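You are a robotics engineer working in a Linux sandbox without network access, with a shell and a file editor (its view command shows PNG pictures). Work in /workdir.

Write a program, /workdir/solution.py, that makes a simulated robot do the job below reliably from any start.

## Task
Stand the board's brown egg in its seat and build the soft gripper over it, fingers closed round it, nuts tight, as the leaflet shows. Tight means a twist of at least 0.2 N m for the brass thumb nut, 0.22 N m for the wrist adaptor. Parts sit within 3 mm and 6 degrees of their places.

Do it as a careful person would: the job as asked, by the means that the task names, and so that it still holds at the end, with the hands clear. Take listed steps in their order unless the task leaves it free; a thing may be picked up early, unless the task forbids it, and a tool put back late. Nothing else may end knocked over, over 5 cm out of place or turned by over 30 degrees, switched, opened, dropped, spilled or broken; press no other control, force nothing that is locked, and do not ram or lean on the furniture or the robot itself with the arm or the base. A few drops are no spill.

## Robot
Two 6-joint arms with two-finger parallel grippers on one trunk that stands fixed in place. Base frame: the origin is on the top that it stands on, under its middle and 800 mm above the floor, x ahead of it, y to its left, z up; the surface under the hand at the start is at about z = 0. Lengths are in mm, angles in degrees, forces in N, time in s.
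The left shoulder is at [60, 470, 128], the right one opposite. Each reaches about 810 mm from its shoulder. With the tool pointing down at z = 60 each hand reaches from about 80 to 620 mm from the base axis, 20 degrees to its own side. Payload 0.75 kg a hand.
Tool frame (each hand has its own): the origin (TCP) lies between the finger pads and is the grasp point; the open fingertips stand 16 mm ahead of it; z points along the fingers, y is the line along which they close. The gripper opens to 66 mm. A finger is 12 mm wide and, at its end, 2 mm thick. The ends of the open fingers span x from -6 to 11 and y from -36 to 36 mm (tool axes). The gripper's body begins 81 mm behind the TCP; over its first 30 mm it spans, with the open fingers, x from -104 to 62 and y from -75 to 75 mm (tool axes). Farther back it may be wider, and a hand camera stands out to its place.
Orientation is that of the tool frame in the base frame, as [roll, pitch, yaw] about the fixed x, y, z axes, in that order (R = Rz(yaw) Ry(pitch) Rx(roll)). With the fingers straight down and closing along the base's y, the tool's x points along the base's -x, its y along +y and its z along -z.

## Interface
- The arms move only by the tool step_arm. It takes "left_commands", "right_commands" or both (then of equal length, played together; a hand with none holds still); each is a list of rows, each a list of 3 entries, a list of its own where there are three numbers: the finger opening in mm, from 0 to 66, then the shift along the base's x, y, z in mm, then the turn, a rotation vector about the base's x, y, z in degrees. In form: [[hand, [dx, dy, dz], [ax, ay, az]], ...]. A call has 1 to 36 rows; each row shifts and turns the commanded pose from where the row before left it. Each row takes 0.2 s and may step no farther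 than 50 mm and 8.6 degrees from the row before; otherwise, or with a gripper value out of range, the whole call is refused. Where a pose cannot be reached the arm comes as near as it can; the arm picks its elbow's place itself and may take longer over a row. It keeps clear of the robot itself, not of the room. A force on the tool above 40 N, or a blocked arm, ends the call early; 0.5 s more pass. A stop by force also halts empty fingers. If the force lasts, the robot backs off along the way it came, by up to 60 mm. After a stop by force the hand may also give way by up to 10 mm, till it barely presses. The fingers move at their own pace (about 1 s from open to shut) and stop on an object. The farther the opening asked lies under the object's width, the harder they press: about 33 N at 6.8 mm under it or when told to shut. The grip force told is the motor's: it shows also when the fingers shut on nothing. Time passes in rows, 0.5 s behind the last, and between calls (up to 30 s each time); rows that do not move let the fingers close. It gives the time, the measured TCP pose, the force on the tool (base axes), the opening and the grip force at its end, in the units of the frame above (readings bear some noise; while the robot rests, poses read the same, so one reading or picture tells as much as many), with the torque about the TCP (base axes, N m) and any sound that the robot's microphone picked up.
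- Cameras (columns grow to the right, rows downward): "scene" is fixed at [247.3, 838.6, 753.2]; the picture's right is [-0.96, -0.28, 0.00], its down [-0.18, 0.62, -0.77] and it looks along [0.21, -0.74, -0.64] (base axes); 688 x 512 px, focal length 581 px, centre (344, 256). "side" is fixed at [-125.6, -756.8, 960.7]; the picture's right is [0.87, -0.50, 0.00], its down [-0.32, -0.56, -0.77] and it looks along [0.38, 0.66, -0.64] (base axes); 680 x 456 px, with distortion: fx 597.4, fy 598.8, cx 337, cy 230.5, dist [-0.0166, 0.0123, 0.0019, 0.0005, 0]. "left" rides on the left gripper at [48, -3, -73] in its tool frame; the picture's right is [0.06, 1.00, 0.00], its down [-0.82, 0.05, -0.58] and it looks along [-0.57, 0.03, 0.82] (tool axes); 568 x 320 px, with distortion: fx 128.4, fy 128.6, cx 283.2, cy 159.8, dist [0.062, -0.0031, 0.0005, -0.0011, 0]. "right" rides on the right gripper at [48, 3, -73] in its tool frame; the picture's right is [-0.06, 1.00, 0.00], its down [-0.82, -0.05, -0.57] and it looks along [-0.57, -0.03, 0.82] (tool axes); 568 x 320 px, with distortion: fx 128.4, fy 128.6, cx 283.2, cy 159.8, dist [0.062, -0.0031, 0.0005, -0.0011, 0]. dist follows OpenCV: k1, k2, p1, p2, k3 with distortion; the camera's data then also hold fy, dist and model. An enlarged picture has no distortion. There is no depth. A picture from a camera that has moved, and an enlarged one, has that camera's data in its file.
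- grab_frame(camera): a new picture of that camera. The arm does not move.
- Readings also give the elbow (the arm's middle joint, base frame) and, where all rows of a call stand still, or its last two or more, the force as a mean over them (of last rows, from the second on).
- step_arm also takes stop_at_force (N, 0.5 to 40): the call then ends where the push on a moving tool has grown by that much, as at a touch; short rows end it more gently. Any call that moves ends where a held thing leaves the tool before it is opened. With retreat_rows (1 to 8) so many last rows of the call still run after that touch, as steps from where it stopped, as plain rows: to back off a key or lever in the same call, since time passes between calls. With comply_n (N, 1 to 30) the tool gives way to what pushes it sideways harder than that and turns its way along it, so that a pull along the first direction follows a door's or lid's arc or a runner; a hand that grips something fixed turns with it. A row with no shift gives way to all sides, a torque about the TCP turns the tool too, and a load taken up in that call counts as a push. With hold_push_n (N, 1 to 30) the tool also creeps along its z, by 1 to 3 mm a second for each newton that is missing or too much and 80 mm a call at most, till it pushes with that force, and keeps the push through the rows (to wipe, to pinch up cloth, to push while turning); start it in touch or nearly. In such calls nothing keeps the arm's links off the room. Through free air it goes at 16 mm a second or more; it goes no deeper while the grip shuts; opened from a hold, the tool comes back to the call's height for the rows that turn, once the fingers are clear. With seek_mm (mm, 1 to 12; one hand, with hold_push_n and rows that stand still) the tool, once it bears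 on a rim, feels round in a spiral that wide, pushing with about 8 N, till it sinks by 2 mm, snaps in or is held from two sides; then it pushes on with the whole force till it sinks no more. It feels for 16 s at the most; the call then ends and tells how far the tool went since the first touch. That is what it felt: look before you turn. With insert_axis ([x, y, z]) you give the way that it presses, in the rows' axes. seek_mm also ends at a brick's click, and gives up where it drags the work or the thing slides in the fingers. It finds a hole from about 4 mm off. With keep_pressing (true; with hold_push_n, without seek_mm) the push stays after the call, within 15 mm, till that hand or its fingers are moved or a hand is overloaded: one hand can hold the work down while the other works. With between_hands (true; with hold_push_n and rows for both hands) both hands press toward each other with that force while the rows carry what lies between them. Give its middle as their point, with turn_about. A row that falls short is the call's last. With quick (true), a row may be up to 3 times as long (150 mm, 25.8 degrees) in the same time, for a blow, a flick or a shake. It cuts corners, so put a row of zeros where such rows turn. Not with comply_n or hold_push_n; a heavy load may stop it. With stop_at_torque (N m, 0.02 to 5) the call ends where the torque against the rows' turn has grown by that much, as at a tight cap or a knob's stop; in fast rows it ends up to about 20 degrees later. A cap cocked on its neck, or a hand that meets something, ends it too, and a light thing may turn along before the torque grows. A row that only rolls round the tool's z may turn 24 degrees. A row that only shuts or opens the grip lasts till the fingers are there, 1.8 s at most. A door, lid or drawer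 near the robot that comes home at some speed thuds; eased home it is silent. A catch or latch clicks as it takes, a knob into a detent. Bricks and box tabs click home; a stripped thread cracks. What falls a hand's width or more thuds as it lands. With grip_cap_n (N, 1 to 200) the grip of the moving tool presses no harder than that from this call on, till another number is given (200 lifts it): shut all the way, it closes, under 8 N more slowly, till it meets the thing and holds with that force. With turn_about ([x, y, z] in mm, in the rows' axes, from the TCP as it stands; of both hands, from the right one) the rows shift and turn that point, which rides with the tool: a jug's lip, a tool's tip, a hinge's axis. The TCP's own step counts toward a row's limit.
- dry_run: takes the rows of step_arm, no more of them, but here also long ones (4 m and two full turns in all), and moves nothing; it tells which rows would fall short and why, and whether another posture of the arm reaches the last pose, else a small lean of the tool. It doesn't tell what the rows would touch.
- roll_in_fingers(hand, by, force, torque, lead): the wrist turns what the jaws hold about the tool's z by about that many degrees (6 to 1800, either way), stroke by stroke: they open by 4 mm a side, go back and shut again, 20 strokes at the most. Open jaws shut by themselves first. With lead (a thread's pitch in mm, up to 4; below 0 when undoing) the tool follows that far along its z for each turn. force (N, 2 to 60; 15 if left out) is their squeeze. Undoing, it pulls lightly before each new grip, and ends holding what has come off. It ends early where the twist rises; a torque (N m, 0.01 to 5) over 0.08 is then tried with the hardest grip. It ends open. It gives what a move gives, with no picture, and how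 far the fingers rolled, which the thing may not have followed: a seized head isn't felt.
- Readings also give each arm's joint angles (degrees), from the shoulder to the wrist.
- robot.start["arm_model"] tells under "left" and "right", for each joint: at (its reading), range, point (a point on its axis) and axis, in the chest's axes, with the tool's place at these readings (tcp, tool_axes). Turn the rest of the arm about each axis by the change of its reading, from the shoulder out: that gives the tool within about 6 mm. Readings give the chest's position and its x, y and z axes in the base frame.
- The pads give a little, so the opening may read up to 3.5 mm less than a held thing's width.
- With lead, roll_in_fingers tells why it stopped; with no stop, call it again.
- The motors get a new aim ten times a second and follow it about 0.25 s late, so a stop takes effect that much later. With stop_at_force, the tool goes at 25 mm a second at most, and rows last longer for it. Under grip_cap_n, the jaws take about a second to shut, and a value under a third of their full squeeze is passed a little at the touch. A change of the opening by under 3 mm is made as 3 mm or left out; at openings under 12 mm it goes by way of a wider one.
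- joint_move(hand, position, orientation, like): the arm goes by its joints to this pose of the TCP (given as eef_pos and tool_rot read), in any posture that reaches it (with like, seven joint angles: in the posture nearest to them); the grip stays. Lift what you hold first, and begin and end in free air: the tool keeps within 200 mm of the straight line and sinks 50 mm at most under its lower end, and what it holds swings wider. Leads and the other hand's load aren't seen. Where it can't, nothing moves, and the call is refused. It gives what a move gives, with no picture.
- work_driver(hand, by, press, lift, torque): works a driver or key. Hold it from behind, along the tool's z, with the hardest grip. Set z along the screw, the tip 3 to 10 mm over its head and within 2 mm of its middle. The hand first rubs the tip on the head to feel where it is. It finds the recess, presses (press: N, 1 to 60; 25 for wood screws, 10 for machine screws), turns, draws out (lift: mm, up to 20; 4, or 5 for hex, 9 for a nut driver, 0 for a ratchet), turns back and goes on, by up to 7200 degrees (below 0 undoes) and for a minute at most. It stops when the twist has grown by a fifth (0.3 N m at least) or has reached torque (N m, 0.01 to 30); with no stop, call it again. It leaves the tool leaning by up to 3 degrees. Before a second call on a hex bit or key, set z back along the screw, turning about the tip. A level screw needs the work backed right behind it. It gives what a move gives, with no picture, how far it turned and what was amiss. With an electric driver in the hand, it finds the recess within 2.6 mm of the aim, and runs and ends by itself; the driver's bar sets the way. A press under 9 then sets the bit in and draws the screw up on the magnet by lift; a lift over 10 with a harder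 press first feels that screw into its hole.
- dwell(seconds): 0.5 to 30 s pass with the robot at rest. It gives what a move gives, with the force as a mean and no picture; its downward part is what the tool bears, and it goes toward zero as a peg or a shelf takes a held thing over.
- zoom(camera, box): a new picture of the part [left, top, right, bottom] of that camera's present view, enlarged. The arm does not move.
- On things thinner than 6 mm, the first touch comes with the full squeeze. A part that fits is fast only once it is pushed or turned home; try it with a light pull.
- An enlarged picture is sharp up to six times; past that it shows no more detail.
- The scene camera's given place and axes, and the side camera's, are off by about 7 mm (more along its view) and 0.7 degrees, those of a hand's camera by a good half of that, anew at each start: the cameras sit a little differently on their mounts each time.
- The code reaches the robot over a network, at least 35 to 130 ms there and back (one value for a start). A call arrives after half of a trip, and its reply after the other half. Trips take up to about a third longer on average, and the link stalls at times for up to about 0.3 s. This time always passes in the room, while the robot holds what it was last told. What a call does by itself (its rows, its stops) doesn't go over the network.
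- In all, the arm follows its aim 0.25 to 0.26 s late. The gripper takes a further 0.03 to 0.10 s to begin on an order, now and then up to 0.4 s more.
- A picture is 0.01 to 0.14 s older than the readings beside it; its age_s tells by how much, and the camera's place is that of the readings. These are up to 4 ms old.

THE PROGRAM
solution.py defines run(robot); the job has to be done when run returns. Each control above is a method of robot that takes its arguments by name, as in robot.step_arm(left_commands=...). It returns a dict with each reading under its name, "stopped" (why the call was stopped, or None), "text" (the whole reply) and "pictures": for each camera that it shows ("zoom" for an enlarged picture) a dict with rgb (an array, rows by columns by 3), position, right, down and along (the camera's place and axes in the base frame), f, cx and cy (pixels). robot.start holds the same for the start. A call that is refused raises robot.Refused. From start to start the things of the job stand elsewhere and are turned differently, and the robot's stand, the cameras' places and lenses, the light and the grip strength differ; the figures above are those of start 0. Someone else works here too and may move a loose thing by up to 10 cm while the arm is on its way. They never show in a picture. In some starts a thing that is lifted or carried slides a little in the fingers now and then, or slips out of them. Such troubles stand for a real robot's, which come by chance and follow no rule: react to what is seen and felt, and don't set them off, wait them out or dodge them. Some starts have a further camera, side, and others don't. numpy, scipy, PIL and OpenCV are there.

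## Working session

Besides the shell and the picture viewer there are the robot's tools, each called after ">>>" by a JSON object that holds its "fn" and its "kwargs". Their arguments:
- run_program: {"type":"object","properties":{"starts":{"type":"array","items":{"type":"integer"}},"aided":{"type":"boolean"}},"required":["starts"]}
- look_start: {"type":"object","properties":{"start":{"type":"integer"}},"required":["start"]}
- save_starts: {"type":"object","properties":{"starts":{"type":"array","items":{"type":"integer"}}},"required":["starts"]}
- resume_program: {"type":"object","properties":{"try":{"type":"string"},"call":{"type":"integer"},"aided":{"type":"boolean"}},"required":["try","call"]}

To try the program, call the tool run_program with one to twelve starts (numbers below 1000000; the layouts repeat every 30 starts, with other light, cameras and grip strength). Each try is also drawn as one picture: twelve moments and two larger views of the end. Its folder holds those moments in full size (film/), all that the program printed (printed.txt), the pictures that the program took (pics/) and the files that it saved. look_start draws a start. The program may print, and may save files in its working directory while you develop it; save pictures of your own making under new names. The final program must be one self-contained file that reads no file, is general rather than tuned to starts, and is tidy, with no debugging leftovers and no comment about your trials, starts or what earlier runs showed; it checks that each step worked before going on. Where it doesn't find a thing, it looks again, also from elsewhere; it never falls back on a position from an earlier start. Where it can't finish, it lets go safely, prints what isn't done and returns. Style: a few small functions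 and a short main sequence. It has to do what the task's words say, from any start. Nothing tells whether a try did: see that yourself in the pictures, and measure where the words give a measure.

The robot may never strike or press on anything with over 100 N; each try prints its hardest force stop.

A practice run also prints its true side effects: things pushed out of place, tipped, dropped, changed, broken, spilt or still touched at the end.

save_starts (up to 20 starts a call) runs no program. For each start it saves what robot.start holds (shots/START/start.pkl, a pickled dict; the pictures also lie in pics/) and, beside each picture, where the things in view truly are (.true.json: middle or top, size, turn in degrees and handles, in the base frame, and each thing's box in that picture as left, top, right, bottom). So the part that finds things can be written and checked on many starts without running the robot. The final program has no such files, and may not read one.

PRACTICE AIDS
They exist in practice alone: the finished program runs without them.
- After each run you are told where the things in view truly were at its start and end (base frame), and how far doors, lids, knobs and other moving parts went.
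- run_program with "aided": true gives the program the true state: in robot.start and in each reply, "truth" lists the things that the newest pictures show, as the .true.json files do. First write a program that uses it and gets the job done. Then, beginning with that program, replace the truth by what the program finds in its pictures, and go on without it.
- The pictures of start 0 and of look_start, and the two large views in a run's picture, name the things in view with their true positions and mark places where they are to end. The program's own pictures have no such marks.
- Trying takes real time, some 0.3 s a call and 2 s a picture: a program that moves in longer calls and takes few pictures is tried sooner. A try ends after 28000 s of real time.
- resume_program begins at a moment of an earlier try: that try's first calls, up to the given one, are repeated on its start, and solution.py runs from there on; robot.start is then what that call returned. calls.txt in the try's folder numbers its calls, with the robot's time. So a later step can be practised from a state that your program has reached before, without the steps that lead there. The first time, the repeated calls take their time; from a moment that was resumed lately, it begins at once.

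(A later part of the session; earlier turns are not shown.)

```bash
cd /workdir; cat src/e_arm.py src/d_belief.py
```

```text
# -------------------------------------------------------------------------------------------------- arms

UPPER_ARM, FOREARM, WRIST, BEND, STRETCHED = 305.9, 300.0, 199.8, 11.31, 603.7
LOW, HIGH = np.array([-100, -95, 23, -168, 14, -168]), np.array([100, 66, 165, 168, 121, 168])
FRICTION = np.array([.22, .55, .45, .12, .15, .22])
STIFFNESS = np.array([.8, 2, 1.4, .5, .5, .3])
PLAY = np.array([.05, .06, .1, .12, .12, .15])
WIDEST = 66
ROUGHLY = np.array([1, 1, 1, 1.5, 1.5, 1.5])
HAND = Shape().block(rect(-22, 26, -76, 76), -100, -76).block(rect(-112, -30, -22, 22), -135, -90)
HAND = HAND.block(rect(24, 62, -10, 10), -100, -75).block(rect(-32, 32, -32, 32), -225, -100).done()
LINK = Shape().block(rect(-34, 34, -34, 34), -25, 320).done()


def spin(axis, degrees):
    """Like about(), for the y or z axis, and quicker."""
    i, j = (2, 0) if axis is Y else (0, 1)
    T = np.tile(np.eye(4), np.shape(degrees) + (1, 1))
    T[..., i, i] = T[..., j, j] = np.cos(np.radians(degrees))
    T[..., j, i] = np.sin(np.radians(degrees))
    T[..., i, j] = -T[..., j, i]
    return T


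def links(base, side, q):
    """The frames of upper arm, forearm and tool at the joint angles q."""
    q1, q2, q3, q4, q5, q6 = np.moveaxis(q, -1, 0)
    upper = base @ spin(Z, side * q1) @ spin(Y, q2 + BEND)
    fore = upper @ along(Z, UPPER_ARM) @ spin(Y, q3 - BEND)
    wrist = fore @ along(Z, FOREARM) @ spin(Z, side * q4) @ spin(Y, q5) @ spin(Z, side * q6)
    return upper, fore, wrist @ along(Z, WRIST)


def joint_angles(base, side, tool):
    """The joint angles for a pose of the tool, with the elbow up and the wrist bent forward."""
    tool = inv(base) @ tool
    x, y, z = np.moveaxis(move(tool, -WRIST * Z), -1, 0)
    cos = (x * x + y * y + z * z - UPPER_ARM ** 2 - FOREARM ** 2) / (2 * UPPER_ARM * FOREARM)
    elbow = np.arccos(np.clip(cos, -1, 1))
    lean = np.arctan2(np.hypot(x, y), z) - np.arctan2(FOREARM * np.sin(elbow), UPPER_ARM + FOREARM * np.cos(elbow))
    waist, lean, elbow = np.degrees([np.arctan2(y, x), lean, elbow])
    R = spin(Y, -lean - elbow) @ spin(Z, -waist) @ tool
    roll, pitch, turn = np.degrees([np.arctan2(R[..., 1, 2], R[..., 0, 2]), np.arccos(R[..., 2, 2].clip(-1, 1)),
                                    np.arctan2(R[..., 2, 1], -R[..., 2, 0])])
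    return np.stack([side * waist, lean - BEND, elbow + BEND, side * roll, pitch, side * turn], -1)


def steps_between(a, b):
    """The shifts and turns, in the base's axes, that lead from the poses a to the poses b."""
    return np.concatenate([b[..., :3, 3] - a[..., :3, 3], twist(b @ inv(a))[..., 3:]], -1)


def leeway(q):
    """How far the joints are from the ends of their useful range. A nearly straight elbow steers badly."""
    return np.minimum((q - LOW) * (1, 1, .25, 1, 1, 1), HIGH - q).min(-1)


@lru_cache(64)
def hand_spheres(opening):
    """Spheres that cover the hand, as x, y, z and radius in the tool frame."""
    finger = [(x, y, z, 0) for z in (15.5, 11, 6, 0, -7, -15) for y in (.1 * (15.5 - z), 2 + .44 * (15.5 - z))
              for x in np.linspace(-.8 - .36 * (15.5 - z), 9 + .22 * (15.5 - z), 3 + (z < 8) + (z < -3))]
    finger += [(x, y, z, r) for y, z, r, xs in ((12, -24, 9, (-8, 1, 11)), (15, -37, 11, (-12, 1, 13)),
                                                (16, -53, 13, (-16, 1, 18)), (16, -70, 13, (-9, 9))) for x in xs]
    fingers = [(x, side * (y + opening / 2), z, r) for x, y, z, r in finger for side in (1, -1)]
    rail = [(x, y, z, 7) for x, z in ((-24, -97), (-13, -87), (13, -87), (24, -97)) for y in np.linspace(-69, 69, 13)]
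    rail += [(x, y, z, 0) for x, z in ((-30, -96), (-19, -81), (19, -81), (30, -96)) for y in (-75, 75)]
    cameras = [(x, y, z, 13.5) for x, z in ((-96, -111), (-78, -119)) for y in (-10, 10)]
    cameras += [(x, y, z, 2) for x, z in ((-109, -116), (-101, -97), (-64, -114)) for y in (-19, 19)]
    body = [(53, -83, 12.5), (35, -84, 7), (-33, -94, 11), (-52, -125, 13), (-24, -120, 21), (-2, -120, 20),
            (0, -160, 36), (0, -200, 40)]
    return np.array(fingers + rail + cameras + [(x, 0, z, r) for x, z, r in body])


class Arm:
    """One arm: its motors' angles, and the errors that tell where its tool truly is."""

    def __init__(self, robot, name):
        self.robot, self.name, self.side = robot, name, 1 if name == 'right' else -1
        chest = frame(np.array(robot.start['chest axes']).T, robot.start['chest position'])
        self.shoulder = pose(at=move(chest, np.array(robot.start['arm_model'][name]['point'][1])))
        self.errors = np.zeros(18)  # the shoulder's twist, the joints' offsets, the joints' passing play
        self.parent, self.span, self.load, self.moored = None, slice(0), None, False
        self.travel, self.opening, self.girth, self.snaps, self.q = 0, WIDEST, 0, 0, np.zeros(6)
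        self.read(robot.start)

    def read(self, reply):
        axes = Rotation.from_euler('xyz', reply[self.name + '_tool_rot'], degrees=True).as_matrix()
        self.reading = frame(axes, reply[self.name + '_eef_pos'])
        before, self.q = self.q, joint_angles(self.shoulder, self.side, self.reading)
        self.travel += abs(self.q - before).sum()
        self.width = float(np.clip(reply[self.name + '_grip_width'], 0, WIDEST))
        self.snaps += 'snap' in str(reply.get('heard'))
        self.force = np.array(reply[self.name + '_wrist_force'])
        self.torque = np.array(reply[self.name + '_wrist_torque'])
        wrists = self.tool(self.q + .01 * np.eye(7, 6, -1)) @ along(Z, -WRIST)
        torques = steps_between(wrists[0], wrists[1:]) / .01 @ np.r_[np.degrees(self.force) / 1000, self.torque]
        if not self.moored:  # the forces read falsely while the hand grips something that is screwed down
            self.lag = np.clip(.3 * np.tanh((self.q - before) / .3) * FRICTION - torques / STIFFNESS, -FRICTION, FRICTION)

    def frames(self, q, errors=None):
        errors = self.errors if errors is None else errors
        return links(self.shoulder @ untwist(errors[..., :6]), self.side, q + errors[..., 6:12] + errors[..., 12:])

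    def tool(self, q):
        return self.frames(q)[2]

    def joints(self, tool):
        base = self.shoulder @ untwist(self.errors[:6])
        return joint_angles(base, self.side, tool) - self.errors[6:12] - self.errors[12:]

    def world(self):
        return self.tool(self.q)

    def slope(self):
        return twist(inv(self.world()) @ self.frames(self.q, self.errors + .01 * np.eye(18))[2]).T / .01

    def nudge(self, step):
        self.errors = self.errors + step

    def bodies(self):
        upper, fore, tool = self.frames(self.q)
        return [(jaws_shape(round(self.width)), tool), (HAND, tool), (LINK, fore), (LINK, upper)]

    def spheres(self, q, opening=None, laden=True):
        """Centres and radii of spheres that cover the arm and its load at each of the joint angles q."""
        _, fore, tool = self.frames(q)
        hand = hand_spheres(round(self.width if opening is None else opening))
        if laden and self.load is not None:
            hand = np.r_[hand, np.pad(move(self.load.local, self.load.shape.points), ((0, 0), (0, 1)))]
        centres = np.concatenate([move(tool, hand[:, :3]), move(fore, np.outer(range(0, 300, 50), Z))], -2)
        return centres, np.r_[hand[:, 3], [42] * 6]

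    def play(self, steps, rest=0, **options):
        """Runs rows of shift and turn, and then some still rows. Tells why they were stopped, if at all."""
        splits = 1 + (norm(steps.reshape(-1, 2, 3), axis=2) / (49, 25 if 'quick' in options else 8.5)).max(1).astype(int)
        steps = np.pad(np.repeat(steps / splits[:, None], splits, 0), ((0, rest), (0, 0)))
        rows = [[float(self.opening), step[:3].tolist(), step[3:].tolist()] for step in steps]
        for first in range(0, len(rows), 36):
            reply = self.robot.step_arm(**{self.name + '_commands': rows[first:first + 36]}, **options)
            self.read(reply)
            if reply['stopped']:
                break
        if reply[self.name + '_joint angles'][3] < BEND:
            self.bend_elbow(reply[self.name + '_tool_rot'])
        return reply['stopped']

    def bend_elbow(self, orientation):
        """Brings back an elbow that has passed through straight. Rows would leave it on the wrong side."""
        position = self.reading[:3, 3] + 5 * Z + 4 * unit(self.shoulder[:3, 3] - move(self.reading, -WRIST * Z))
        self.read(self.robot.joint_move(hand=self.name, position=position.tolist(), orientation=list(orientation),
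                                        like=np.insert(self.q, 2, 0).tolist()))

    def follow(self, path, lags, **options):
        """Runs through joint angles, a row each, aiming past them by the lags and by the sag under gravity."""
        _, fore, tool = links(self.shoulder, self.side, path[:, None] + .01 * np.eye(7, 6, -1))
        heights = .05 * fore[..., 2, 3] + .145 * move(tool, -96 * Z)[..., 2]
        aims = links(self.shoulder, self.side, path + lags + (heights[:, 1:] - heights[:, :1]) / .01 / STIFFNESS)[2]
        self.lag = lags[-1]
        return self.play(steps_between(aims[:-1], aims[1:]), **options)

    def send(self, path, **options):
        """Runs along a path of joint angles, and pushes each joint through its friction."""
        path, lags = np.r_[[self.q], path], [self.lag]
        for step in np.diff(path, axis=0):
            lags.append(np.clip(lags[-1] + step * FRICTION / .15, -FRICTION, FRICTION))
        return self.follow(path, lags, **options)

    def set_jaws(self, opening, squeeze=None):
        self.opening, self.moored = min(opening, WIDEST), False
        self.play(np.zeros((0, 6)), rest=1, **({} if squeeze is None else {'grip_cap_n': squeeze}))

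    def gripping(self):
        """Whether the jaws are still kept apart by what they closed on."""
        return bool(self.width > .7 * self.girth - 3)

    def push(self, axis, force, rest, **options):
        return self.play(np.zeros((0, 6)), rest, hold_push_n=force, insert_axis=axis.tolist(), **options)

    def press(self, axis, force):
        """Creeps along an axis till the tool pushes with this force and gets no farther."""
        for _ in range(6):
            before = self.world()
            if self.push(axis, force, 6) or (self.world() - before)[:3, 3] @ axis < .4:
                break

    def ease(self, axis):
        """Takes off a push, which would otherwise stay."""
        for _ in range(3):
            if self.bearing(axis) > 3:
                self.push(axis, 1, 12)

    def feel(self, axis, force, width):
        """Feels round on a rim for the opening."""
        self.push(axis, force, 2, seek_mm=width)

    def bearing(self, axis):
        """The force with which the tool bears on something along an axis, beyond the joints' friction."""
        rates = self.joints(pose(at=axis) @ self.world()) - self.q
        return -self.force @ axis - 1000 * np.radians(abs(rates)) @ (FRICTION * STIFFNESS)

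    def error(self, held, goal):
        return twist(inv(goal) @ self.world() @ held)

    def correct(self, held, goal, tolerance, **options):
        """One small step that brings a frame held by the tool near its goal, in spite of friction and scatter."""
        rng, probes = np.random.default_rng(0), self.tool(self.q + .01 * np.eye(6))
        error = self.error(held, goal) / tolerance
        effect = (twist(inv(goal) @ probes @ held) / tolerance - error) / .01
        forward = steps_between(self.world(), probes) / .01
        best, scatter = -error @ np.linalg.solve(effect, forward), rng.normal(size=(32, 1, 6))
        longest = max(3, norm(best[:3]))
        lags = (self.lag + .3 * FRICTION * rng.normal(size=scatter.shape)).clip(-FRICTION, FRICTION)
        for size in (1.5, .7, .3):
            steps = best + size * rng.normal(size=(200, 6)) * (1, 1, 1, .2, .2, .2)
            steps[::2, 3:] = 0
            steps *= np.minimum(1, longest / norm(steps[:, :3], axis=1))[:, None]
            sizes = norm(steps.reshape(-1, 2, 3), axis=2)
            sizes = np.minimum(.8 * sizes, (.35, .27) + sizes * (.12, 0)).repeat(3, 1)
            pushes = (steps + sizes * scatter) @ np.linalg.inv(forward)
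            moves = pushes + .8 * (lags - (lags + pushes).clip(-FRICTION, FRICTION))
            best = steps[np.hypot(.8, norm(error + moves @ effect, axis=2)).mean(0).argmin()]
        return self.play(best[None], **options)

    def reachable(self, tool):
        """This pose of the tool, leaned about the fingertips if the elbow would be all but straight in it."""
        wrist = move(tool, -WRIST * Z) - self.shoulder[:3, 3] - self.errors[:3]
        axis = np.cross(tool[:3, 2], unit(wrist))
        lean = np.degrees(max(norm(wrist) - STRETCHED, 0) / (WRIST + 15) / (axis @ axis + .01))
        return pivot(move(tool, 15 * Z), pose(lean * axis)) @ tool

    def lead(self, held, goals, tolerance=ROUGHLY, limit=11):
        """Takes a held frame through poses that lie close together. It gives up where it meets resistance."""
        for goal in goals:
            goal = self.reachable(goal @ inv(held)) @ held
            way = unit((goal - self.world() @ held)[:3, 3])
            if self.correct(held, goal, tolerance) or self.bearing(way) > limit:
                self.ease(way)
                raise Setback(f'the {self.name} hand met something')

    def settle(self, held, goal, tolerance, tries=10):
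        """Brings a held frame within the tolerance of its goal, as far as it can."""
        for _ in range(tries):
            if abs(self.error(held, goal) / tolerance).max() > 1:
                self.lead(held, [goal], tolerance)

    def glide(self, held, start, goal, stride=12, limit=11):
        """Leads a held frame along a straight way."""
        way = twist(inv(start) @ goal)
        count = int(max(norm(way[:3]) / stride, norm(way[3:]) / 5)) + 1
        self.lead(held, start @ untwist(np.outer(np.arange(1, count + 1) / count, way)), limit=limit)

    def near(self, q):
        return norm(self.error(pose(), self.tool(q)) / np.repeat((16, 4), 3)) < 1

    def paced(self, waypoints, speed):
        """Joint angles through the waypoints, a row apart at this speed, starting and ending softly."""
        waypoints = np.r_[[self.q], np.reshape(waypoints, (-1, 6))]
        fine = np.concatenate([np.linspace(a, b, 12, endpoint=False) for a, b in zip(waypoints, waypoints[1:])]
                              + [waypoints[-1:]])
        tools = self.tool(fine)
        steps = twist(inv(tools[:-1]) @ tools[1:])
        rows = np.max([norm(steps[:, :3], axis=1) / (.2 * speed), norm(steps[:, 3:], axis=1) / min(6.5, speed / 12),
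                       abs(np.diff(fine, axis=0)).max(1) / 12], axis=0)
        rows = np.r_[0, np.cumsum(rows + 1e-9)]
        count = int(np.ceil(rows[-1]))
        pace = np.r_[.4, np.ones(count - 1), .6] if count > 2 else np.ones(count)
        marks = np.cumsum(pace) / pace.sum() * rows[-1]
        return np.stack([np.interp(marks, rows, column) for column in fine.T], 1)


# ------------------------------------------------------------------------------------------------ belief

class Thing:
    """Something rigid, placed in the frame of its parent, or in the base frame."""

    def __init__(self, shape, local, parent=None, sway=np.zeros(6)):
        self.shape, self.local, self.parent, self.sway, self.span = shape, local, parent, sway, slice(0)

    def drift(self, scale):
        """The doubt that a push of this size adds."""
        return spread(np.minimum(np.multiply(scale, self.sway), (60, 60, 1, 1, 1, 15)))

    def world(self):
        return self.local if self.parent is None else self.parent.world() @ self.local

    def slope(self):
        return np.eye(6)

    def nudge(self, step):
        self.local = self.local @ untwist(step)


class Belief:
    """A Kalman filter over the errors of all things, arms and cameras."""

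    def __init__(self):
        self.nodes, self.cov = [], np.zeros((0, 0))

    def reset(self, node, doubt):
        """Takes a node in, or forgets what was learnt about its errors."""
        if node not in self.nodes:
            self.nodes.append(node)
            node.span = slice(len(self.cov), len(self.cov) + len(doubt))
            self.cov = np.pad(self.cov, (0, len(doubt)))
        self.cov[node.span] = self.cov[:, node.span] = 0
        return self.loosen(node, doubt)

    def loosen(self, node, doubt):
        self.cov[node.span, node.span] += doubt
        return node

    def jolt(self, thing, scale=1):
        """Allows for a thing, and for all that it stands on, having been pushed."""
        while isinstance(thing, Thing):
            thing = self.loosen(thing, thing.drift(scale)).parent

    def slope(self, thing, other):
        """How the pose of a thing, seen from another, depends on all the errors."""
        slope, back = np.zeros((6, len(self.cov))), inv(thing.world())
        for node, sign in ((thing, 1), (other, -1)):
            while node is not None:
                slope[:, node.span] += sign * adjoint(back @ node.world()) @ node.slope()
                node = node.parent
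        return slope

    def doubt(self, thing, other):
        slope = self.slope(thing, other)
        return slope @ self.cov @ slope.T

    def learn(self, thing, camera, fit):
        """Takes in a fit that started from the present belief. No fit counts as exact."""
        slope, doubt = self.slope(thing, camera), self.doubt(thing, camera)
        eye = (inv(thing.world()) @ camera.world())[:3, 3]
        floor = np.linalg.inv(np.eye(6) + fit.info @ thing.shape.vagueness(eye))
        pull = floor @ (fit.info @ fit.step + np.linalg.solve(doubt + 1e-8 * np.eye(6), fit.step))
        gain = self.cov @ slope.T @ np.linalg.inv(np.eye(6) + floor @ fit.info @ doubt)
        cov, carry = self.cov - gain @ floor @ fit.info @ slope @ self.cov, np.eye(len(self.cov))
        axes = {node: node.world()[:3, :3] for node in self.nodes if isinstance(node, Thing)}
        for node in self.nodes:
            node.nudge(gain[node.span] @ pull)
        for node, before in axes.items():  # what doubt is left keeps its direction in the room
            carry[node.span, node.span] = np.kron(np.eye(2), node.world()[:3, :3].T @ before)
        self.cov = carry @ (cov + cov.T) / 2 @ carry.T

    def adopt(self, thing, parent):
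        """From now on the thing moves with this parent."""
        slope = self.slope(thing, parent)
        rows = slope @ self.cov
        self.cov[thing.span], self.cov[:, thing.span] = rows, rows.T
        self.cov[thing.span, thing.span] = rows @ slope.T
        thing.local, thing.parent = inv(np.eye(4) if parent is None else parent.world()) @ thing.world(), parent


def loose(where, shift, turn):
    """The covariance of a pose that may shift, and may turn about a point or in a frame."""
    carry = adjoint(where if np.ndim(where) == 2 else pose(at=where))
    return carry @ spread(np.broadcast_to(shift, 3), np.broadcast_to(turn, 3)) @ carry.T
```

```bash
cd /workdir; cat src/g_cell.py; cat dev/hooks.py
```

```text
# -------------------------------------------------------------------------------------------- work cell

BOARD_TOP = 23
PARKED = np.array([-8, -30, 95, 0, 95, 0.])
GAZE = pose((0, -6, 0), (48, 0, -73))
NUDGED, PUSHED, MOVED = (0, 3), (0, 4, 20), (0, 4, 20, 70)


class Camera(Thing):
    """A camera, fixed in the room or riding on an arm."""

    def __init__(self, robot, name, arm=None):
        self.name, self.first = name, View(robot.start['pictures'][name])
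        super().__init__(None, self.first.told if arm is None else inv(arm.reading) @ self.first.told, arm)
        self.mounts, self.colours = [self.local], []

    def board_colour(self):
        return np.median(np.vstack(self.colours or [self.first.rgb[::9, ::9].reshape(-1, 3)]), 0)

    def box(self, centre, radius):
        """The part of the picture that shows a ball, at most six times enlarged."""
        size, middle = self.first.size, move(inv(self.world()), centre)
        pixels = self.first.project(middle + radius * np.r_[np.eye(3), -np.eye(3)])
        half = size / 2 * np.clip((np.ptp(pixels, axis=0) / size).max(), 1 / 6, 1)
        middle = np.clip((pixels.min(0) + pixels.max(0)) / 2, half, size - half)
        return np.r_[middle - half, middle + half].round(1).tolist()


class Cell:
    """The robot with all that it knows of the things about it. It can look and move."""

    def __init__(self, robot):
        self.robot, self.belief, self.parts, self.refuted, self.begun = robot, Belief(), [], [], False
        self.arms = [Arm(robot, name) for name in ('left', 'right')]
        self.fixed = [Camera(robot, name) for name in robot.start['pictures'] if name not in ('left', 'right')]
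        for camera in self.fixed:
            self.belief.reset(camera, spread([8, 8, 12], [.8] * 3))
        for arm in self.arms:
            self.belief.reset(arm, spread([4] * 3, [.4, .4, .1], [.8, .8, .8, 2.5, 2.5, 2.5], PLAY))
            arm.camera = self.belief.reset(Camera(robot, arm.name, arm), spread([3.5] * 3, [.3] * 3))
            arm.jaws = self.belief.reset(Thing(None, np.eye(4), arm), np.zeros((6, 6)))
        self.board = Thing(BOARD, np.eye(4), None, (.45, .45, .05, .01, .01, .08))
        self.mat = Thing(MAT, np.eye(4), self.board)
        self.stand = Thing(STAND, np.eye(4), self.board, (.5, .5, .03, .03, .03, .4))
        self.station = Thing(STATION, np.eye(4), self.board)
        self.site, self.mishaps, self.drawn, self.chance = None, 0, False, np.random.default_rng(0)

    def things(self):
        return [self.board, self.stand, self.mat] + self.parts

    def support(self, point):
        """What a loose thing at this point lies on."""
        return self.board if within(BOARD_EDGE, move(inv(self.board.world()), point)) else self.mat

    def other(self, arm):
        return self.arms[arm is self.arms[0]]

    def whim(self, *shape):
        """Chance costs that grow with the setbacks, so that a step isn't tried the same way again."""
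        return min(self.mishaps, 3) * self.chance.random(shape)

    def stamp(self, view, camera):
        """Gives a view the present beliefs about its camera and about what may block it."""
        view.camera, view.pose = camera, camera.world()
        view.robot = [(arm.jaws, *body) for arm in self.arms for body in arm.bodies()[:1 if arm is camera.parent else 4]]
        view.on_board = inv(self.board.world()) @ view.pose
        return self.refresh(view)

    def refresh(self, view):
        """Brings an older view up to date with the things known now."""
        view.pose = self.board.world() @ view.on_board
        view.blockers = [(t, t.shape, t.world()) for t in self.things()] + view.robot + [(self, TRUNK, pose())]
        return view

    def snap(self, camera, centre=None, radius=None):
        """A new picture: the whole of it, or a ball enlarged."""
        if centre is None:
            view = View(self.robot.grab_frame(camera=camera.name)['pictures'][camera.name])
        else:
            view = View(self.robot.zoom(camera=camera.name, box=camera.box(centre, radius))['pictures']['zoom'])
        arm = camera.parent
        if arm is not None:
            camera.mounts.append(inv(arm.reading) @ view.told)
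            mount = camera.mounts[0] @ untwist(np.median(twist(inv(camera.mounts[0]) @ camera.mounts), 0))
            arm.q = joint_angles(arm.shoulder, arm.side, view.told @ inv(mount))
            kept, play = np.exp(-arm.travel / 25), slice(arm.span.stop - 6, arm.span.stop)
            arm.errors[12:], arm.travel = arm.errors[12:] * kept, 0
            self.belief.cov[play] *= kept
            self.belief.cov[:, play] *= kept
            self.belief.cov[play, play] += spread(PLAY) * (1 - kept ** 2)
        return self.stamp(view, camera)

    def observe(self, thing, view, least=.5, pushes=(0,)):
        """Looks for a thing where it is believed to be, then as if it had had ever larger pushes, and learns from it.

        Tells whether it was there, or None if the view hardly shows that place.
        """
        camera, before = self.stamp(view, view.camera).camera, self.belief.cov.copy()
        if thing.shape is STATION:
            view.blockers = view.blockers[3:]
        seen = view.marks(thing.shape, thing.world(), thing).weights.sum()
        for k, push in enumerate(push for push in pushes if seen > np.clip(5 * push, 8, 100)):
            self.belief.jolt(thing, push)
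            doubt = self.belief.doubt(thing, camera)
            fit = track(thing.shape, thing.world(), doubt, view, thing)
            if fit.score - surprise(fit, doubt) / 300 > least + .03 * k and fit.seen > 8 and surprise(fit, doubt) < 40:
                self.belief.learn(thing, camera, fit)
                self.stamp(view, camera)
                return True
            self.belief.cov = before.copy()
        return None if seen <= max(8, .4 * view.marks(thing.shape, thing.world(), blocked=False).weights.sum()) else False

    def clearance(self, arm, opening=None, without=(), bodies=(), laden=True):
        """A function that tells the free room of the arm and its load at given joint angles."""
        placed = [(t.shape, t.world()) for t in self.things() if t not in without and t is not arm.load]
        obstacles = Obstacles([*placed, *bodies, (SURROUNDINGS, self.mat.world()), (TRUNK, pose()), (SHOULDERS, pose())])
        return lambda q: obstacles.clearance(*arm.spheres(q, opening, laden))

    def airspace(self, arm):
        """Like clearance, with the other arm as well, and with the height over the loose things beside it."""
        near, low = self.clearance(arm, bodies=self.other(arm).bodies()), Obstacles([(CEILING, self.mat.world())])
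        return lambda q: np.stack([near(q), low.clearance(*arm.spheres(q))], -1)

    def travel(self, arm, goal, space):
        """Takes the arm swiftly round all obstacles to these joint angles. Tells whether it got there."""
        for _ in range(3):
            route = None if arm.near(goal) else find_route(arm, goal, space, self.chance)
            if route is not None and arm.send(arm.paced(route, 200), rest=1):
                raise Setback(f'the {arm.name} arm met something')
        return arm.near(goal)

    def go(self, arm, goal):
        """Takes the arm to these joint angles, with the other arm out of the way. It creeps through tight places."""
        if goal is not PARKED:
            self.go(self.other(arm), PARKED)
        if arm.near(goal):
            return
        space = self.airspace(arm)
        for need in ((9, -99), (20, 15)):
            arm.lead(pose(), arm.tool(escape(arm, arm.q, space, need, self.chance))[1:])
            end = escape(arm, goal, space, need, self.chance)[::-1]
            if self.travel(arm, end[0], space):
                way = inv(self.board.world()) @ arm.tool(end)
                if len(way) > 1:
                    self.bearings(self.snap(arm.camera))
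                    arm.lead(pose(), self.board.world() @ way)
                return
        raise Setback(f'the {arm.name} arm has no free way')

    def delay(self, arm, q):
        """About the seconds that it takes to get there."""
        return effort(arm.q, q) + effort(self.other(arm).q, PARKED)

    def viewpoints(self, arm, target, distance, tilts):
        """Free joint angles from which the hand's camera sees a point."""
        looks = combine(spin(Z, np.arange(0, 360, 30)), spin(Y, 180. - np.array(tilts)))
        looks = combine(looks, spin(Z, np.arange(0, 360, 45)))
        q = arm.joints(pose(at=target) @ looks @ along(Z, -distance) @ inv(GAZE))
        q = q[leeway(q) > 2]
        q = q[self.clearance(arm)(q) > 20]
        centres, radii = arm.spheres(q)
        return q[(centres[..., 2] - radii).min(1) > BOARD_TOP + 70]

    def hidden(self, points, eye, without=()):
        """Which of the points the things hide from an eye."""
        return np.any([t.shape.hides(move(inv(t.world()), points), move(inv(t.world()), eye))
                       for t in self.things() if t not in without], 0)

    def look(self, arm, centre, radius):
        """An enlarged picture from a hand's camera, whose place a whole picture has shown."""
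        self.bearings(self.snap(arm.camera))
        return self.snap(arm.camera, centre, radius)

    def examine(self, centre, radius, earlier=(), without=(), tilts=(10, 25, 40)):
        """A close picture of a ball, from another side than the earlier ones."""
        options, probes = [], centre + min(radius / 2, 8) * np.c_[arc(1, step=60), np.full(7, .5)]
        for arm in self.arms:
            for q in self.viewpoints(arm, centre, 175 + radius, tilts):
                eye = (arm.tool(q) @ GAZE)[:3, 3]
                apart = min([50] + [angle(eye - centre, view.pose[:3, 3] - centre) for view in earlier])
                cost = self.delay(arm, q) - apart / 6 - min(leeway(q), 15) / 8 + 2 * self.whim()
                options.append((cost, arm, q, eye))
        options = sorted(options, key=lambda option: option[0])
        if not options:
            raise Setback('no camera gets near enough')
        costs = []
        for cost, _, _, eye in options:
            if cost > min(costs, default=np.inf):
                break
            costs.append(cost + 25 * self.hidden(probes, eye, without).mean())
        _, arm, q, _ = options[np.argmin(costs)]
        self.go(arm, q)
        return self.look(arm, centre, radius)

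    def find_station(self):
        """Finds board and stand in the first pictures, and the cameras' errors with them."""
        xs, ys, yaws = np.arange(200, 520, 6), np.arange(-330, 330, 6), np.arange(-12, 13, 3)
        places = np.stack(np.meshgrid(xs, ys, BOARD_TOP, indexing='ij'), -1)
        edges, votes = STATION.edges[::6], []
        edges = edges[edges[:, 8] >= 0]
        for turn in spin(Z, yaws):
            points, tangents = places + move(turn, edges[:, :3]), move(turn, edges[:, 3:6])
            votes.append(0)
            for view in [camera.first for camera in self.fixed]:
                pixels = view.pixel(points)
                across = (view.pixel(points + tangents) - pixels)[..., ::-1] * (1, -1)
                votes[-1] += cv2.dilate(view.support(pixels, across, 3).mean(-1), np.ones((5, 5)))
        k, i, j = np.unravel_index(np.argmax([cv2.blur(v, (5, 5)) for v in votes]), np.shape(votes))
        self.board.local = pose(yaws[k] * Z, places[i, j, 0])
        self.belief.reset(self.board, spread(15, 15, .1, .02, .02, 2))
        self.belief.reset(self.stand, spread(1.5, 1.5, .1, .05, .05, .8))
        self.belief.reset(self.mat, spread(1, 1, .3, .02, .02, .1))
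        self.belief.reset(self.station, np.zeros((6, 6)))
        for camera in self.fixed:
            self.observe(self.station, self.stamp(camera.first, camera), .6)
            self.sample_board(camera.first)
        for arm in self.arms:
            self.bearings(self.stamp(arm.camera.first, arm.camera))

    def bearings(self, view):
        """Learns from a whole picture of a hand's camera where that camera is."""
        arm = view.camera.parent
        if arm.load is None:
            arm.jaws.shape = jaws_shape(round(arm.width, 1))
            self.observe(arm.jaws, view, .7)
        for thing in (self.board, self.mat) if self.begun else [self.station]:
            self.observe(thing, view, .64, (0,) if thing is self.mat else PUSHED)
        self.review(view)
        self.sample_board(view)

    def review(self, view, also=None, pushes=PUSHED):
        """Learns from a picture where the stand and the large parts on it are. Tells whether any was seen."""
        large = [part for part in self.parts if part.placed and part.shape in (PALM, MANIFOLD)]
        things = dict.fromkeys(large + [self.stand] * self.begun + [also] * (also is not None))
        return any([self.observe(thing, view, .6, pushes) for thing in things])

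    def regain(self):
        """Finds board and stand again from the fixed cameras, wherever they have got to."""
        for camera in self.fixed:
            self.observe(self.board, self.snap(camera), .62, MOVED)
        found = [self.review(self.snap(camera, move(self.stand.world(), 100 * Z), 190), pushes=MOVED)
                 for camera in self.fixed]
        for camera in self.fixed:
            self.observe(self.board, self.snap(camera), .62)
        return any(found)

    def sample_board(self, view):
        """Notes the board's colour in a picture. All tints are judged by it."""
        spots = move(self.board.world(), grid(rect(-105, 140, -290, 295), 20, 1))
        u, v = view.pixel(spots[view.shows(spots)]).astype(int).T
        if len(u) > 30 and len(view.camera.colours) < 12:
            view.camera.colours.append(view.rgb[v, u])

    def survey(self, spots):
        """Pictures from the hands' cameras that show each spot from two sides, as far as that can be."""
        views, options = [], []
        targets = np.unique((spots / (140, 170, 1000)).round(), axis=0) * (140, 170, 0) + BOARD_TOP * Z
        for arm in self.arms:
            for q in np.vstack([self.viewpoints(arm, target, 380, (10, 30)) for target in targets]):
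                eye = arm.tool(q) @ GAZE
                x, y, z = move(inv(eye), spots).T
                shown = (abs(x) < .3 * z) & (abs(y) < .7 * z) & (z < 480)
                shown[shown] = ~self.hidden(spots[shown], eye[:3, 3], self.parts)
                options.append((arm, q, shown[:, None] * unit(eye[:3, 3] - spots)))
        rays, needs = np.array([option[2] for option in options]), np.ones((len(options), len(spots)))
        while len(views) < 12:
            gains = (needs * rays.any(2)).sum(1)
            best = np.argmax(gains / [6 + self.delay(arm, q) for arm, q, _ in options])
            if gains[best] < .015 * len(spots):
                break
            arm, q, shown = options[best]
            self.go(arm, q)
            views.append(self.look(arm, move(arm.tool(q) @ GAZE, 380 * Z), 150))
            self.observe(self.board if self.begun else self.station, views[-1], .66)
< truncated lines 275-341 >
...ruth' not in k and k == 'step_arm' and not any('sound' in key or 'heard' in key for key in r):
                for line in r.get('text', '').split('\n'):
                    if any(w in line for w in ('crack', 'thud', 'click', 'heard', 'sound')): log('   SOUND', s.n, line[:150])
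            return r
        return call
_send = Arm.send
def _spied_send(s, path, *a, **k):
    q0 = s.q.copy(); r = _send(s, path, *a, **k); goal = np.reshape(path, (-1, 6))[-1]
    if r or abs(goal - s.q).max() > 4.5 or _G.get('VERBOSE', 0) > 2:
        log('   send', s.robot.n, s.name, len(np.reshape(path, (-1, 6))), 'rows from', q0, 'to', goal, 'miss', s.q - goal, 'F', s.force, r, s.robot.last['text'][:400].replace('\n', ' | ') if abs(goal - s.q).max() > 5 else '')
    return r
Arm.send = _spied_send
def shot(view, things, tag=''):
    im = overlay(view, [(t.shape, t.world(), t) for t in things], colour=[(255,0,255)] * (len(things) - 1) + [(0,255,0)])
    n = _G['_ROBOT'].n
    os.makedirs('o', exist_ok=True); cv2.imwrite('o/%04d_%s.jpg' % (n, tag), im[..., ::-1])
_observe = Cell.observe
_FITS = []
def _spied_observe(s, thing, view, least=.5, pushes=(0,)):
    d = np.sqrt(np.diag(s.belief.doubt(thing, view.camera)).clip(0)); del _FITS[:]
    r = _observe(s, thing, view, least, pushes)
    if _G.get('_ROBOT') is not None:
        name = thing.kind.name if hasattr(thing, 'kind') else 'stand' if thing is s.stand else 'board' if thing is s.board else 'station' if thing is s.station else 'jaws'
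        minor = name in ('station', 'jaws'); loosepart = hasattr(thing, 'kind') and not thing.placed
        if (_FITS or loosepart) and (_G.get('VERBOSE', 0) > minor or not r and not minor):
            log('   see', s.robot.n, view.camera.name, name, r, ' / '.join('score %.2f seen %d sur %.0f' % (f.score, f.seen, surprise(f, D)) for f, D in _FITS), 'step', _FITS and _FITS[-1][0].step, 'doubt', d)
        if _FITS and not minor and (name not in ('stand', 'board') and loosepart or r is False or len(_FITS) > 1 and r) or _G.get('VERBOSE', 0) > 1 and name == 'station':
            shot(view, [t for t in s.things() if t is not thing and name != 'station' and _G.get('VERBOSE')] + [thing], name + ('' if r else '_NO' if r is False else '_hid'))
    return r
Cell.observe = _spied_observe
_track = track
def track(shape, start, doubt, *a, **k):
    _FITS.append((_track(shape, start, doubt, *a, **k), doubt)); return _FITS[-1][0]
_endwise = endwise
def endwise(part, views):
    r = _endwise(part, views)
    if np.isfinite(r) and _G.get('_ROBOT') is not None: log('    endwise', part.kind.name, len(views), '%.1f' % r)
    return r
_identify = identify
def identify(shape, poses, centre, views, *a):
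    r = _identify(shape, poses, centre, views, *a)
    if _G.get('_CONFIRMING'):
        log('    identify', [k.name for k in KINDS.values() if k.shape is shape], len(poses), 'evidence %.1f score %.2f like %.2f' % (r[0], r[1].score, r[2]), 'at', move(inv(CELL.board.world()) @ r[1].pose, shape.middle), 'tilt %.0f' % angle(r[1].pose[:3, 2], Z))
        _CONFIRMING[:] = [views, _CONFIRMING[1] + [(r, shape)]]
    return r
_confirm = confirm
def confirm(cell, part):
    _G['_CONFIRMING'] = [[], []]
    try: return _confirm(cell, part)
    finally:
        views, found = _G.pop('_CONFIRMING')
        if found:
            (_, f, _), shape = max(found, key=lambda x: x[0][0]); os.makedirs('o', exist_ok=True)
            for i, v in enumerate(views):
                cv2.imwrite('o/%04d_confirm%d_%s.jpg' % (cell.robot.n, i, part.kind.name), overlay(v, [(shape, part.world() if part.sure else f.pose, part)])[..., ::-1])
            save((cell, (part, views)), 'cf_%d.pkl' % cell.robot.n)
def _wrap(name, show=None):
    f = _G[name]
    def g(*a, **k):
        r = _G['_ROBOT']; n, t = r.n, _time.process_time()
        part = [x.kind.name for x in a if isinstance(x, Part)]
        try: out = f(*a, **k)
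        except Setback as e:
            log(name, *part, 'calls %d-%d' % (n, r.n), 'SETBACK', e)
            if isinstance(a[0], Cell) and not os.path.exists('ck_%d.pkl' % r.n): save((a[0], None), 'ck_%d.pkl' % r.n)
            raise
        log(name, *part, 'calls %d-%d t %.0f cpu %.1f' % (n, r.n, r.time, _time.process_time() - t), show(out, *a) if show else '')
        return out
    _G[name] = g
def _where(c, p): return '%s tilt %.0f' % (move(inv(c.board.world()), p.centre()), angle(p.world()[:3, 2], Z))
def spy_on():
    _wrap('confirm', lambda o, c, p: _where(c, p))
    _wrap('easiest', lambda o, c, p, w: '%s %s %s theta %.0f tilt %.0f rest %s' % (o[3].kind.name, _where(c, o[3]), o[0].name, angle(o[1][:3, 2], -Z), angle((o[3].world() @ o[1])[:3, 2], -Z), None if o[2] is w else twist(o[2].way[-1])))
    for n in ('stand_up', 'put_down', 'insert', 'slide', 'nestle', 'screw', 'tamp', 'withdraw', 'poke', 'keep_home', 'draw_board', 'unload', 'recover', 'draw_out'): _wrap(n)
    _wrap('pick', lambda o, c, p, a, g: 'back %d width %.1f off %s' % (o, a.width, twist(p.local @ g)))
    _wrap('bring'); _wrap('release'); _wrap('sits_right', lambda o, *a: o)
    _wrap('look_round', lambda o, c, *a: '; '.join(p.kind.name + ' ' + _where(c, p) for p in c.parts[3:] if not p.placed))
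def checkpoint(c, extra=None):
    save((c, extra), 'ck_%d.pkl' % c.robot.n); log('CHECKPOINT', c.robot.n, 't %.0f wall %.0f cpu %.0f' % (c.robot.time, _time.time() - _T0, _time.process_time()), {k: [round(x) for x in v] for k, v in WALL.items()})
def start(robot):
    """A fresh cell, or the one named in dev/resume.txt."""
    path = open('/workdir/dev/resume.txt').read().split()
    robot = _G['_ROBOT'] = Spy(robot); spy_on()
    if 'pictures' in robot.start and robot.start.get('time', 1) == 0:
        c = _G['CELL'] = Cell(robot); begin(c); checkpoint(c); return c, None
    robot.n = int(path[1]); c, extra = load('/workdir/runs/%s/ck_%s.pkl' % tuple(path))
    c.begun = True; _G['CELL'] = c
    for p in c.parts:
        if not isinstance(p.shape, Squashed): p.shape = p.kind.shape
    return c, extra
def state(arm, goal=None, tag=''):
    e = twist(inv(goal) @ arm.world() @ arm.load.local) if goal is not None else twist(arm.world())
    log('   ', tag, arm.robot.n, 'err', e, 'F', arm.force, 'T', arm.torque.round(2).tolist(), 'w %.1f' % arm.width, arm.robot.last.get('stopped'))
def first(c, name): return [p for p in c.parts if p.kind.name == name and not p.placed]

_snap = Cell.snap
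def _spied_snap(s, camera, centre=None, radius=None):
    v = _snap(s, camera, centre, radius)
    if _G.get('RECORD') is not None:
        RECORD.append(dict(n=s.robot.n, camera=camera.name, view=v, q=[a.q.copy() for a in s.arms], width=[a.width for a in s.arms], whole=centre is None))
    return v
Cell.snap = _spied_snap

_press = Arm.push
def _spied_press(s, axis, force, *a, **k):
    before, t = s.world(), s.robot.time
    r = _press(s, axis, force, *a, **k); seek = k; L = s.robot.last
    log('    press', s.robot.n, force, seek, 'went', (s.world() - before)[:3, 3], 'err', twist(inv(_G['GOAL']) @ s.load.world()) if s.load and 'GOAL' in _G else '', 'F', s.force, 'mean', L.get(s.name + '_mean force'), 'w %.1f t %.1f' % (s.width, s.robot.time - t), (r or '')[17:110])
    return r
Arm.push = _spied_press
_align = align
def align(cell, arm, site, *a, **k):
    n = cell.robot.n; _align(cell, arm, site, *a, **k); _G['GOAL'] = site.world()[-1]
    log('    align %d-%d' % (n, cell.robot.n), arm.error(arm.load.local, site.world()[-2]), 'doubt', np.sqrt(np.diag(cell.belief.doubt(arm.load, site.base)).clip(0)))
_watch, _fit = watch, fit
def watch(cell, arm, site, camera=None):
    r = _watch(cell, arm, site, camera)
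    if arm.load.kind.name == 'finger': log('    watch', cell.robot.n, camera and camera.name, r, arm.error(arm.load.local, site.world()[-1]), 'F', arm.force, 'stand', twist(cell.stand.local))
    return r
_holds, _inspect = Site.holds, sits_right
def _spied_holds(s, part):
    r = _holds(s, part)
    if norm(s.gap(part)) < 25 and _G.get('_ROBOT') is not None: log('    holds', _G['_ROBOT'].n, r, 'short %.1f' % s.shortfall(part), 'misfit %.1f mm %.1f deg' % s.misfit(part))
    return r
Site.holds = _spied_holds
def sits_right(cell, part):
    site = part.site
    try: return _inspect(cell, part)
    finally: log('    misfit %.1f mm %.1f deg' % site.misfit(part), twist(inv(site.matching(part).world()[-1]) @ part.world()), 'doubt', np.sqrt(np.diag(cell.belief.doubt(part, part.parent)).clip(0)), 'stand', twist(cell.stand.local)[[0, 1, 5]], 'board', twist(cell.board.local)[[0, 1, 5]])
def fit(cell, name, base, way, *a, **k):
    count = _G.setdefault('COUNT', {}); count[name] = count.get(name, 0) + 1
    done = [p for p in cell.parts if p.placed and p.kind.name == name]
    if name in _G.get('SKIP', ()): return
    if len(done) >= count[name]:
        return min(done, key=lambda p: norm((inv(base.world()) @ p.world())[:2, 3] - way[-1][:2, 3]))
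    log('FIT', name, count[name]); r = _fit(cell, name, base, way, *a, **k); checkpoint(cell); return r
def report(c, part, base, goal):
    e = twist(inv(base.world() @ goal) @ part.world())
    log('  REPORT', part.kind.name, e[:3], 'tilt %.1f' % angle((base.world() @ goal)[:3, 2], part.world()[:3, 2]), 'turn', e[3:], 'doubt', np.sqrt(np.diag(c.belief.doubt(part, base)).clip(0)))
def view_from(c, folder, k):
    import json, glob
    f = glob.glob('/workdir/runs/%s/pics/%03d_*.png' % (folder, k))[0]
    p = json.load(open(f[:-3] + 'json')); p['rgb'] = cv2.imread(f)[..., ::-1].copy(); v = View(p)
    best = None
    for arm in c.arms:
        q = joint_angles(arm.shoulder, arm.side, v.told @ inv(arm.camera.mounts[0]))
        if arm.name in p.get('camera', p.get('of', 'left')): arm.q = q; return c.stamp(v, arm.camera)

_enter = enter
def enter(arm, site, *a, **k):
    start, axis = site.world()[-2], site.axis()
    c0 = arm.correct; trail = []
    def spy(*a, **k):
        r = c0(*a, **k); e = twist(inv(start) @ arm.load.world()); trail.append('%.1f,%.1f,%.1f|%.0f' % (*e[:3], arm.bearing(axis))); return r
    arm.correct = spy
    try: r = _enter(arm, site, *a, **k)
    finally: del arm.correct
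    log('    enter', r, '  '.join(trail)); return r

_wind, _tighten, _best = wind, tighten, best_stroke
_TRAIL = []
def _tq(arm, S):
    e = (inv(S) @ arm.world() @ pose(at=PINCH))[:3, 3]
    return '[%.1f,%.1f,%.1f F%.0f,%.0f,%.0f T%.2f/%.2f w%.1f]' % (*e, *arm.force, -arm.torque @ arm.reading[:3, 2], arm.torque[2], arm.width)
def wind(arm, held, axis, *a, **k):
    c = _G['CELL']; S = c.board.world() @ _G['HOME'] if 'HOME' in _G else axis
    t0 = _tq(arm, axis); r = _wind(arm, held, axis, *a, **k); e = inv(axis) @ arm.world() @ held
    log('    wind', arm.robot.n, 't %.0f' % arm.robot.time, t0, '->', _tq(arm, axis), 'tilt %.1f' % angle(e[:3, 2], Z), 'stand', twist(c.stand.local)[[0, 1, 5]], 'h %.1f' % (inv(c.stand.world()) @ axis)[2, 3], (r or '')[17:70]); return r
def tighten(arm, axis, *a, **k):
    s0 = arm.follow; trail = []
    def spy(*a, **k):
        r = s0(*a, **k); trail.append(_tq(arm, axis)); return r
    arm.follow = spy
    try: r = _tighten(arm, axis, *a, **k)
    finally: del arm.follow
    log('    tighten', arm.robot.n, '%.2f' % r, ' '.join(trail)); return r
def best_stroke(cell, arm, part):
    r = _best(cell, arm, part); log('    stroke', arm.name, 'worth %.1f lean %.0f angle %.0f' % (r[0], angle(r[1][0, :3, 2], -Z) if len(r[1]) else 0, STEP * (len(r[1]) - 1))); return r
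def last_view(c, folder, arm):
    """The enlarged picture that was taken nearest to where the arm stands."""
    import json, glob
    at = (arm.reading @ arm.camera.mounts[0])[:3, 3]
    f = min(glob.glob('/workdir/runs/%s/pics/*zoom.json' % folder), key=lambda f: norm(json.load(open(f))['position'] - at))
    p = json.load(open(f)); p['rgb'] = cv2.imread(f[:-4] + 'png')[..., ::-1].copy()
    return c.stamp(View(p), arm.camera)

_JOB = {'egg seat': 'seat', 'test egg': 'egg', 'gripper palm': 'palm', 'seal ring': 'ring', 'air manifold': 'manifold', 'brass thumb nut': 'nut', 'wrist adaptor': 'adaptor', 'inlet coupling': 'coupling', 'bellows finger': 'finger', 'trial stand': 'stand'}
def log_truth(cell, tag='', only=None):
    things = cell.robot.__dict__.get('truth')
    if not things: return
    if isinstance(things, dict): things = things.get('things', [])
    things = [t for t in things if t.get('name') in _JOB]; o = cell.stand.world()[:3, 3] * (1, 1, 0)
    for t in things:
        if t['name'] == 'trial stand': o = (np.array(t['centre']) - move(about(Z, t['yaw']), 16 * X)) * (1, 1, 0)
    log('    TRUTH', tag, '; '.join('%s %s y%d t%d' % (_JOB[t['name']], (np.array(t['centre']) - o * (t['name'] != 'trial stand')).round().astype(int).tolist(), t['yaw'], t.get('tilt', 0)) for t in things if norm((np.array(t['centre']) - o)[:2]) < 110 or _JOB[t['name']] == only))
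_inspect2, _confirm2, _pinch = sits_right, confirm, pinch
def sits_right(cell, part):
    try: return _inspect2(cell, part)
    finally: log_truth(cell, 'inspect')
_lead, _bearing = Arm.lead, Arm.bearing
def _spied_lead(s, held, goals, *a, **k):
    seen = []
    s.bearing = lambda axis: seen.append(_bearing(s, axis)) or seen[-1]
    try: return _lead(s, held, goals, *a, **k)
    finally:
        del s.bearing
        if max(seen, default=0) > 5: log('    lead', s.robot.n, s.name, 'bearing', np.array(seen), 'F', s.force, 'q', s.q)
Arm.lead = _spied_lead
def pinch(part, arm, grip, *a):
    n = arm.robot.n
    try: return _pinch(part, arm, grip, *a)
    finally:
        if not a: log('    pinch %d-%d' % (n, arm.robot.n), arm.error(inv(grip), part.world()), 'w %.1f' % arm.width, 'q', arm.q)

_bend, _keep_home, _touch, _leans0, _track0 = Arm.bend_elbow, keep_home, best_touch, leans, keep_track
def _spied_bend(s, o):
    log('   FLIP', s.robot.n, s.robot.last[s.name + '_joint angles']); _bend(s, o); log('   UNFLIP', s.robot.last[s.name + '_joint angles'])
Arm.bend_elbow = _spied_bend
def keep_home(cell, fingers):
    try: return _keep_home(cell, fingers)
    finally: log('    HOME', [twist(inv(f.site.world()[-1]) @ f.world()) for f in fingers]); log_truth(cell, 'home')
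def best_touch(cell, thing, point):
    arm, t = _touch(cell, thing, point); log('    touch', arm.name, t[:3, 2].round(2).tolist(), 'x', t[:3, 0].round(2).tolist(), 'short %.1f' % thing.site.shortfall(thing) if thing is not cell.board else ''); log_truth(cell, 'touch'); return arm, t
def leans(c, egg, limit):
    t = c.robot.time; r = _leans0(c, egg, limit); z = egg.local[:3, 2]
    log('MEASURE', r, 'sure', egg.sure, 'est %.1f dir %.0f' % (angle(z, Z), np.degrees(np.arctan2(z[1], z[0]))), 'true', _G.get('_TILT'), 'doubt', np.sqrt(np.diag(c.belief.doubt(egg, c.stand)).clip(0)), 'took %.0f' % (c.robot.time - t))
    return r
_regain = Cell.regain
def _spied_regain(s):
    r = _regain(s); log('    regain', r, 'board', twist(s.board.local)[[0, 1, 5]], 'stand', twist(s.stand.local)[[0, 1, 5]], 'F', [a.force for a in s.arms]); return r
Cell.regain = _spied_regain
```

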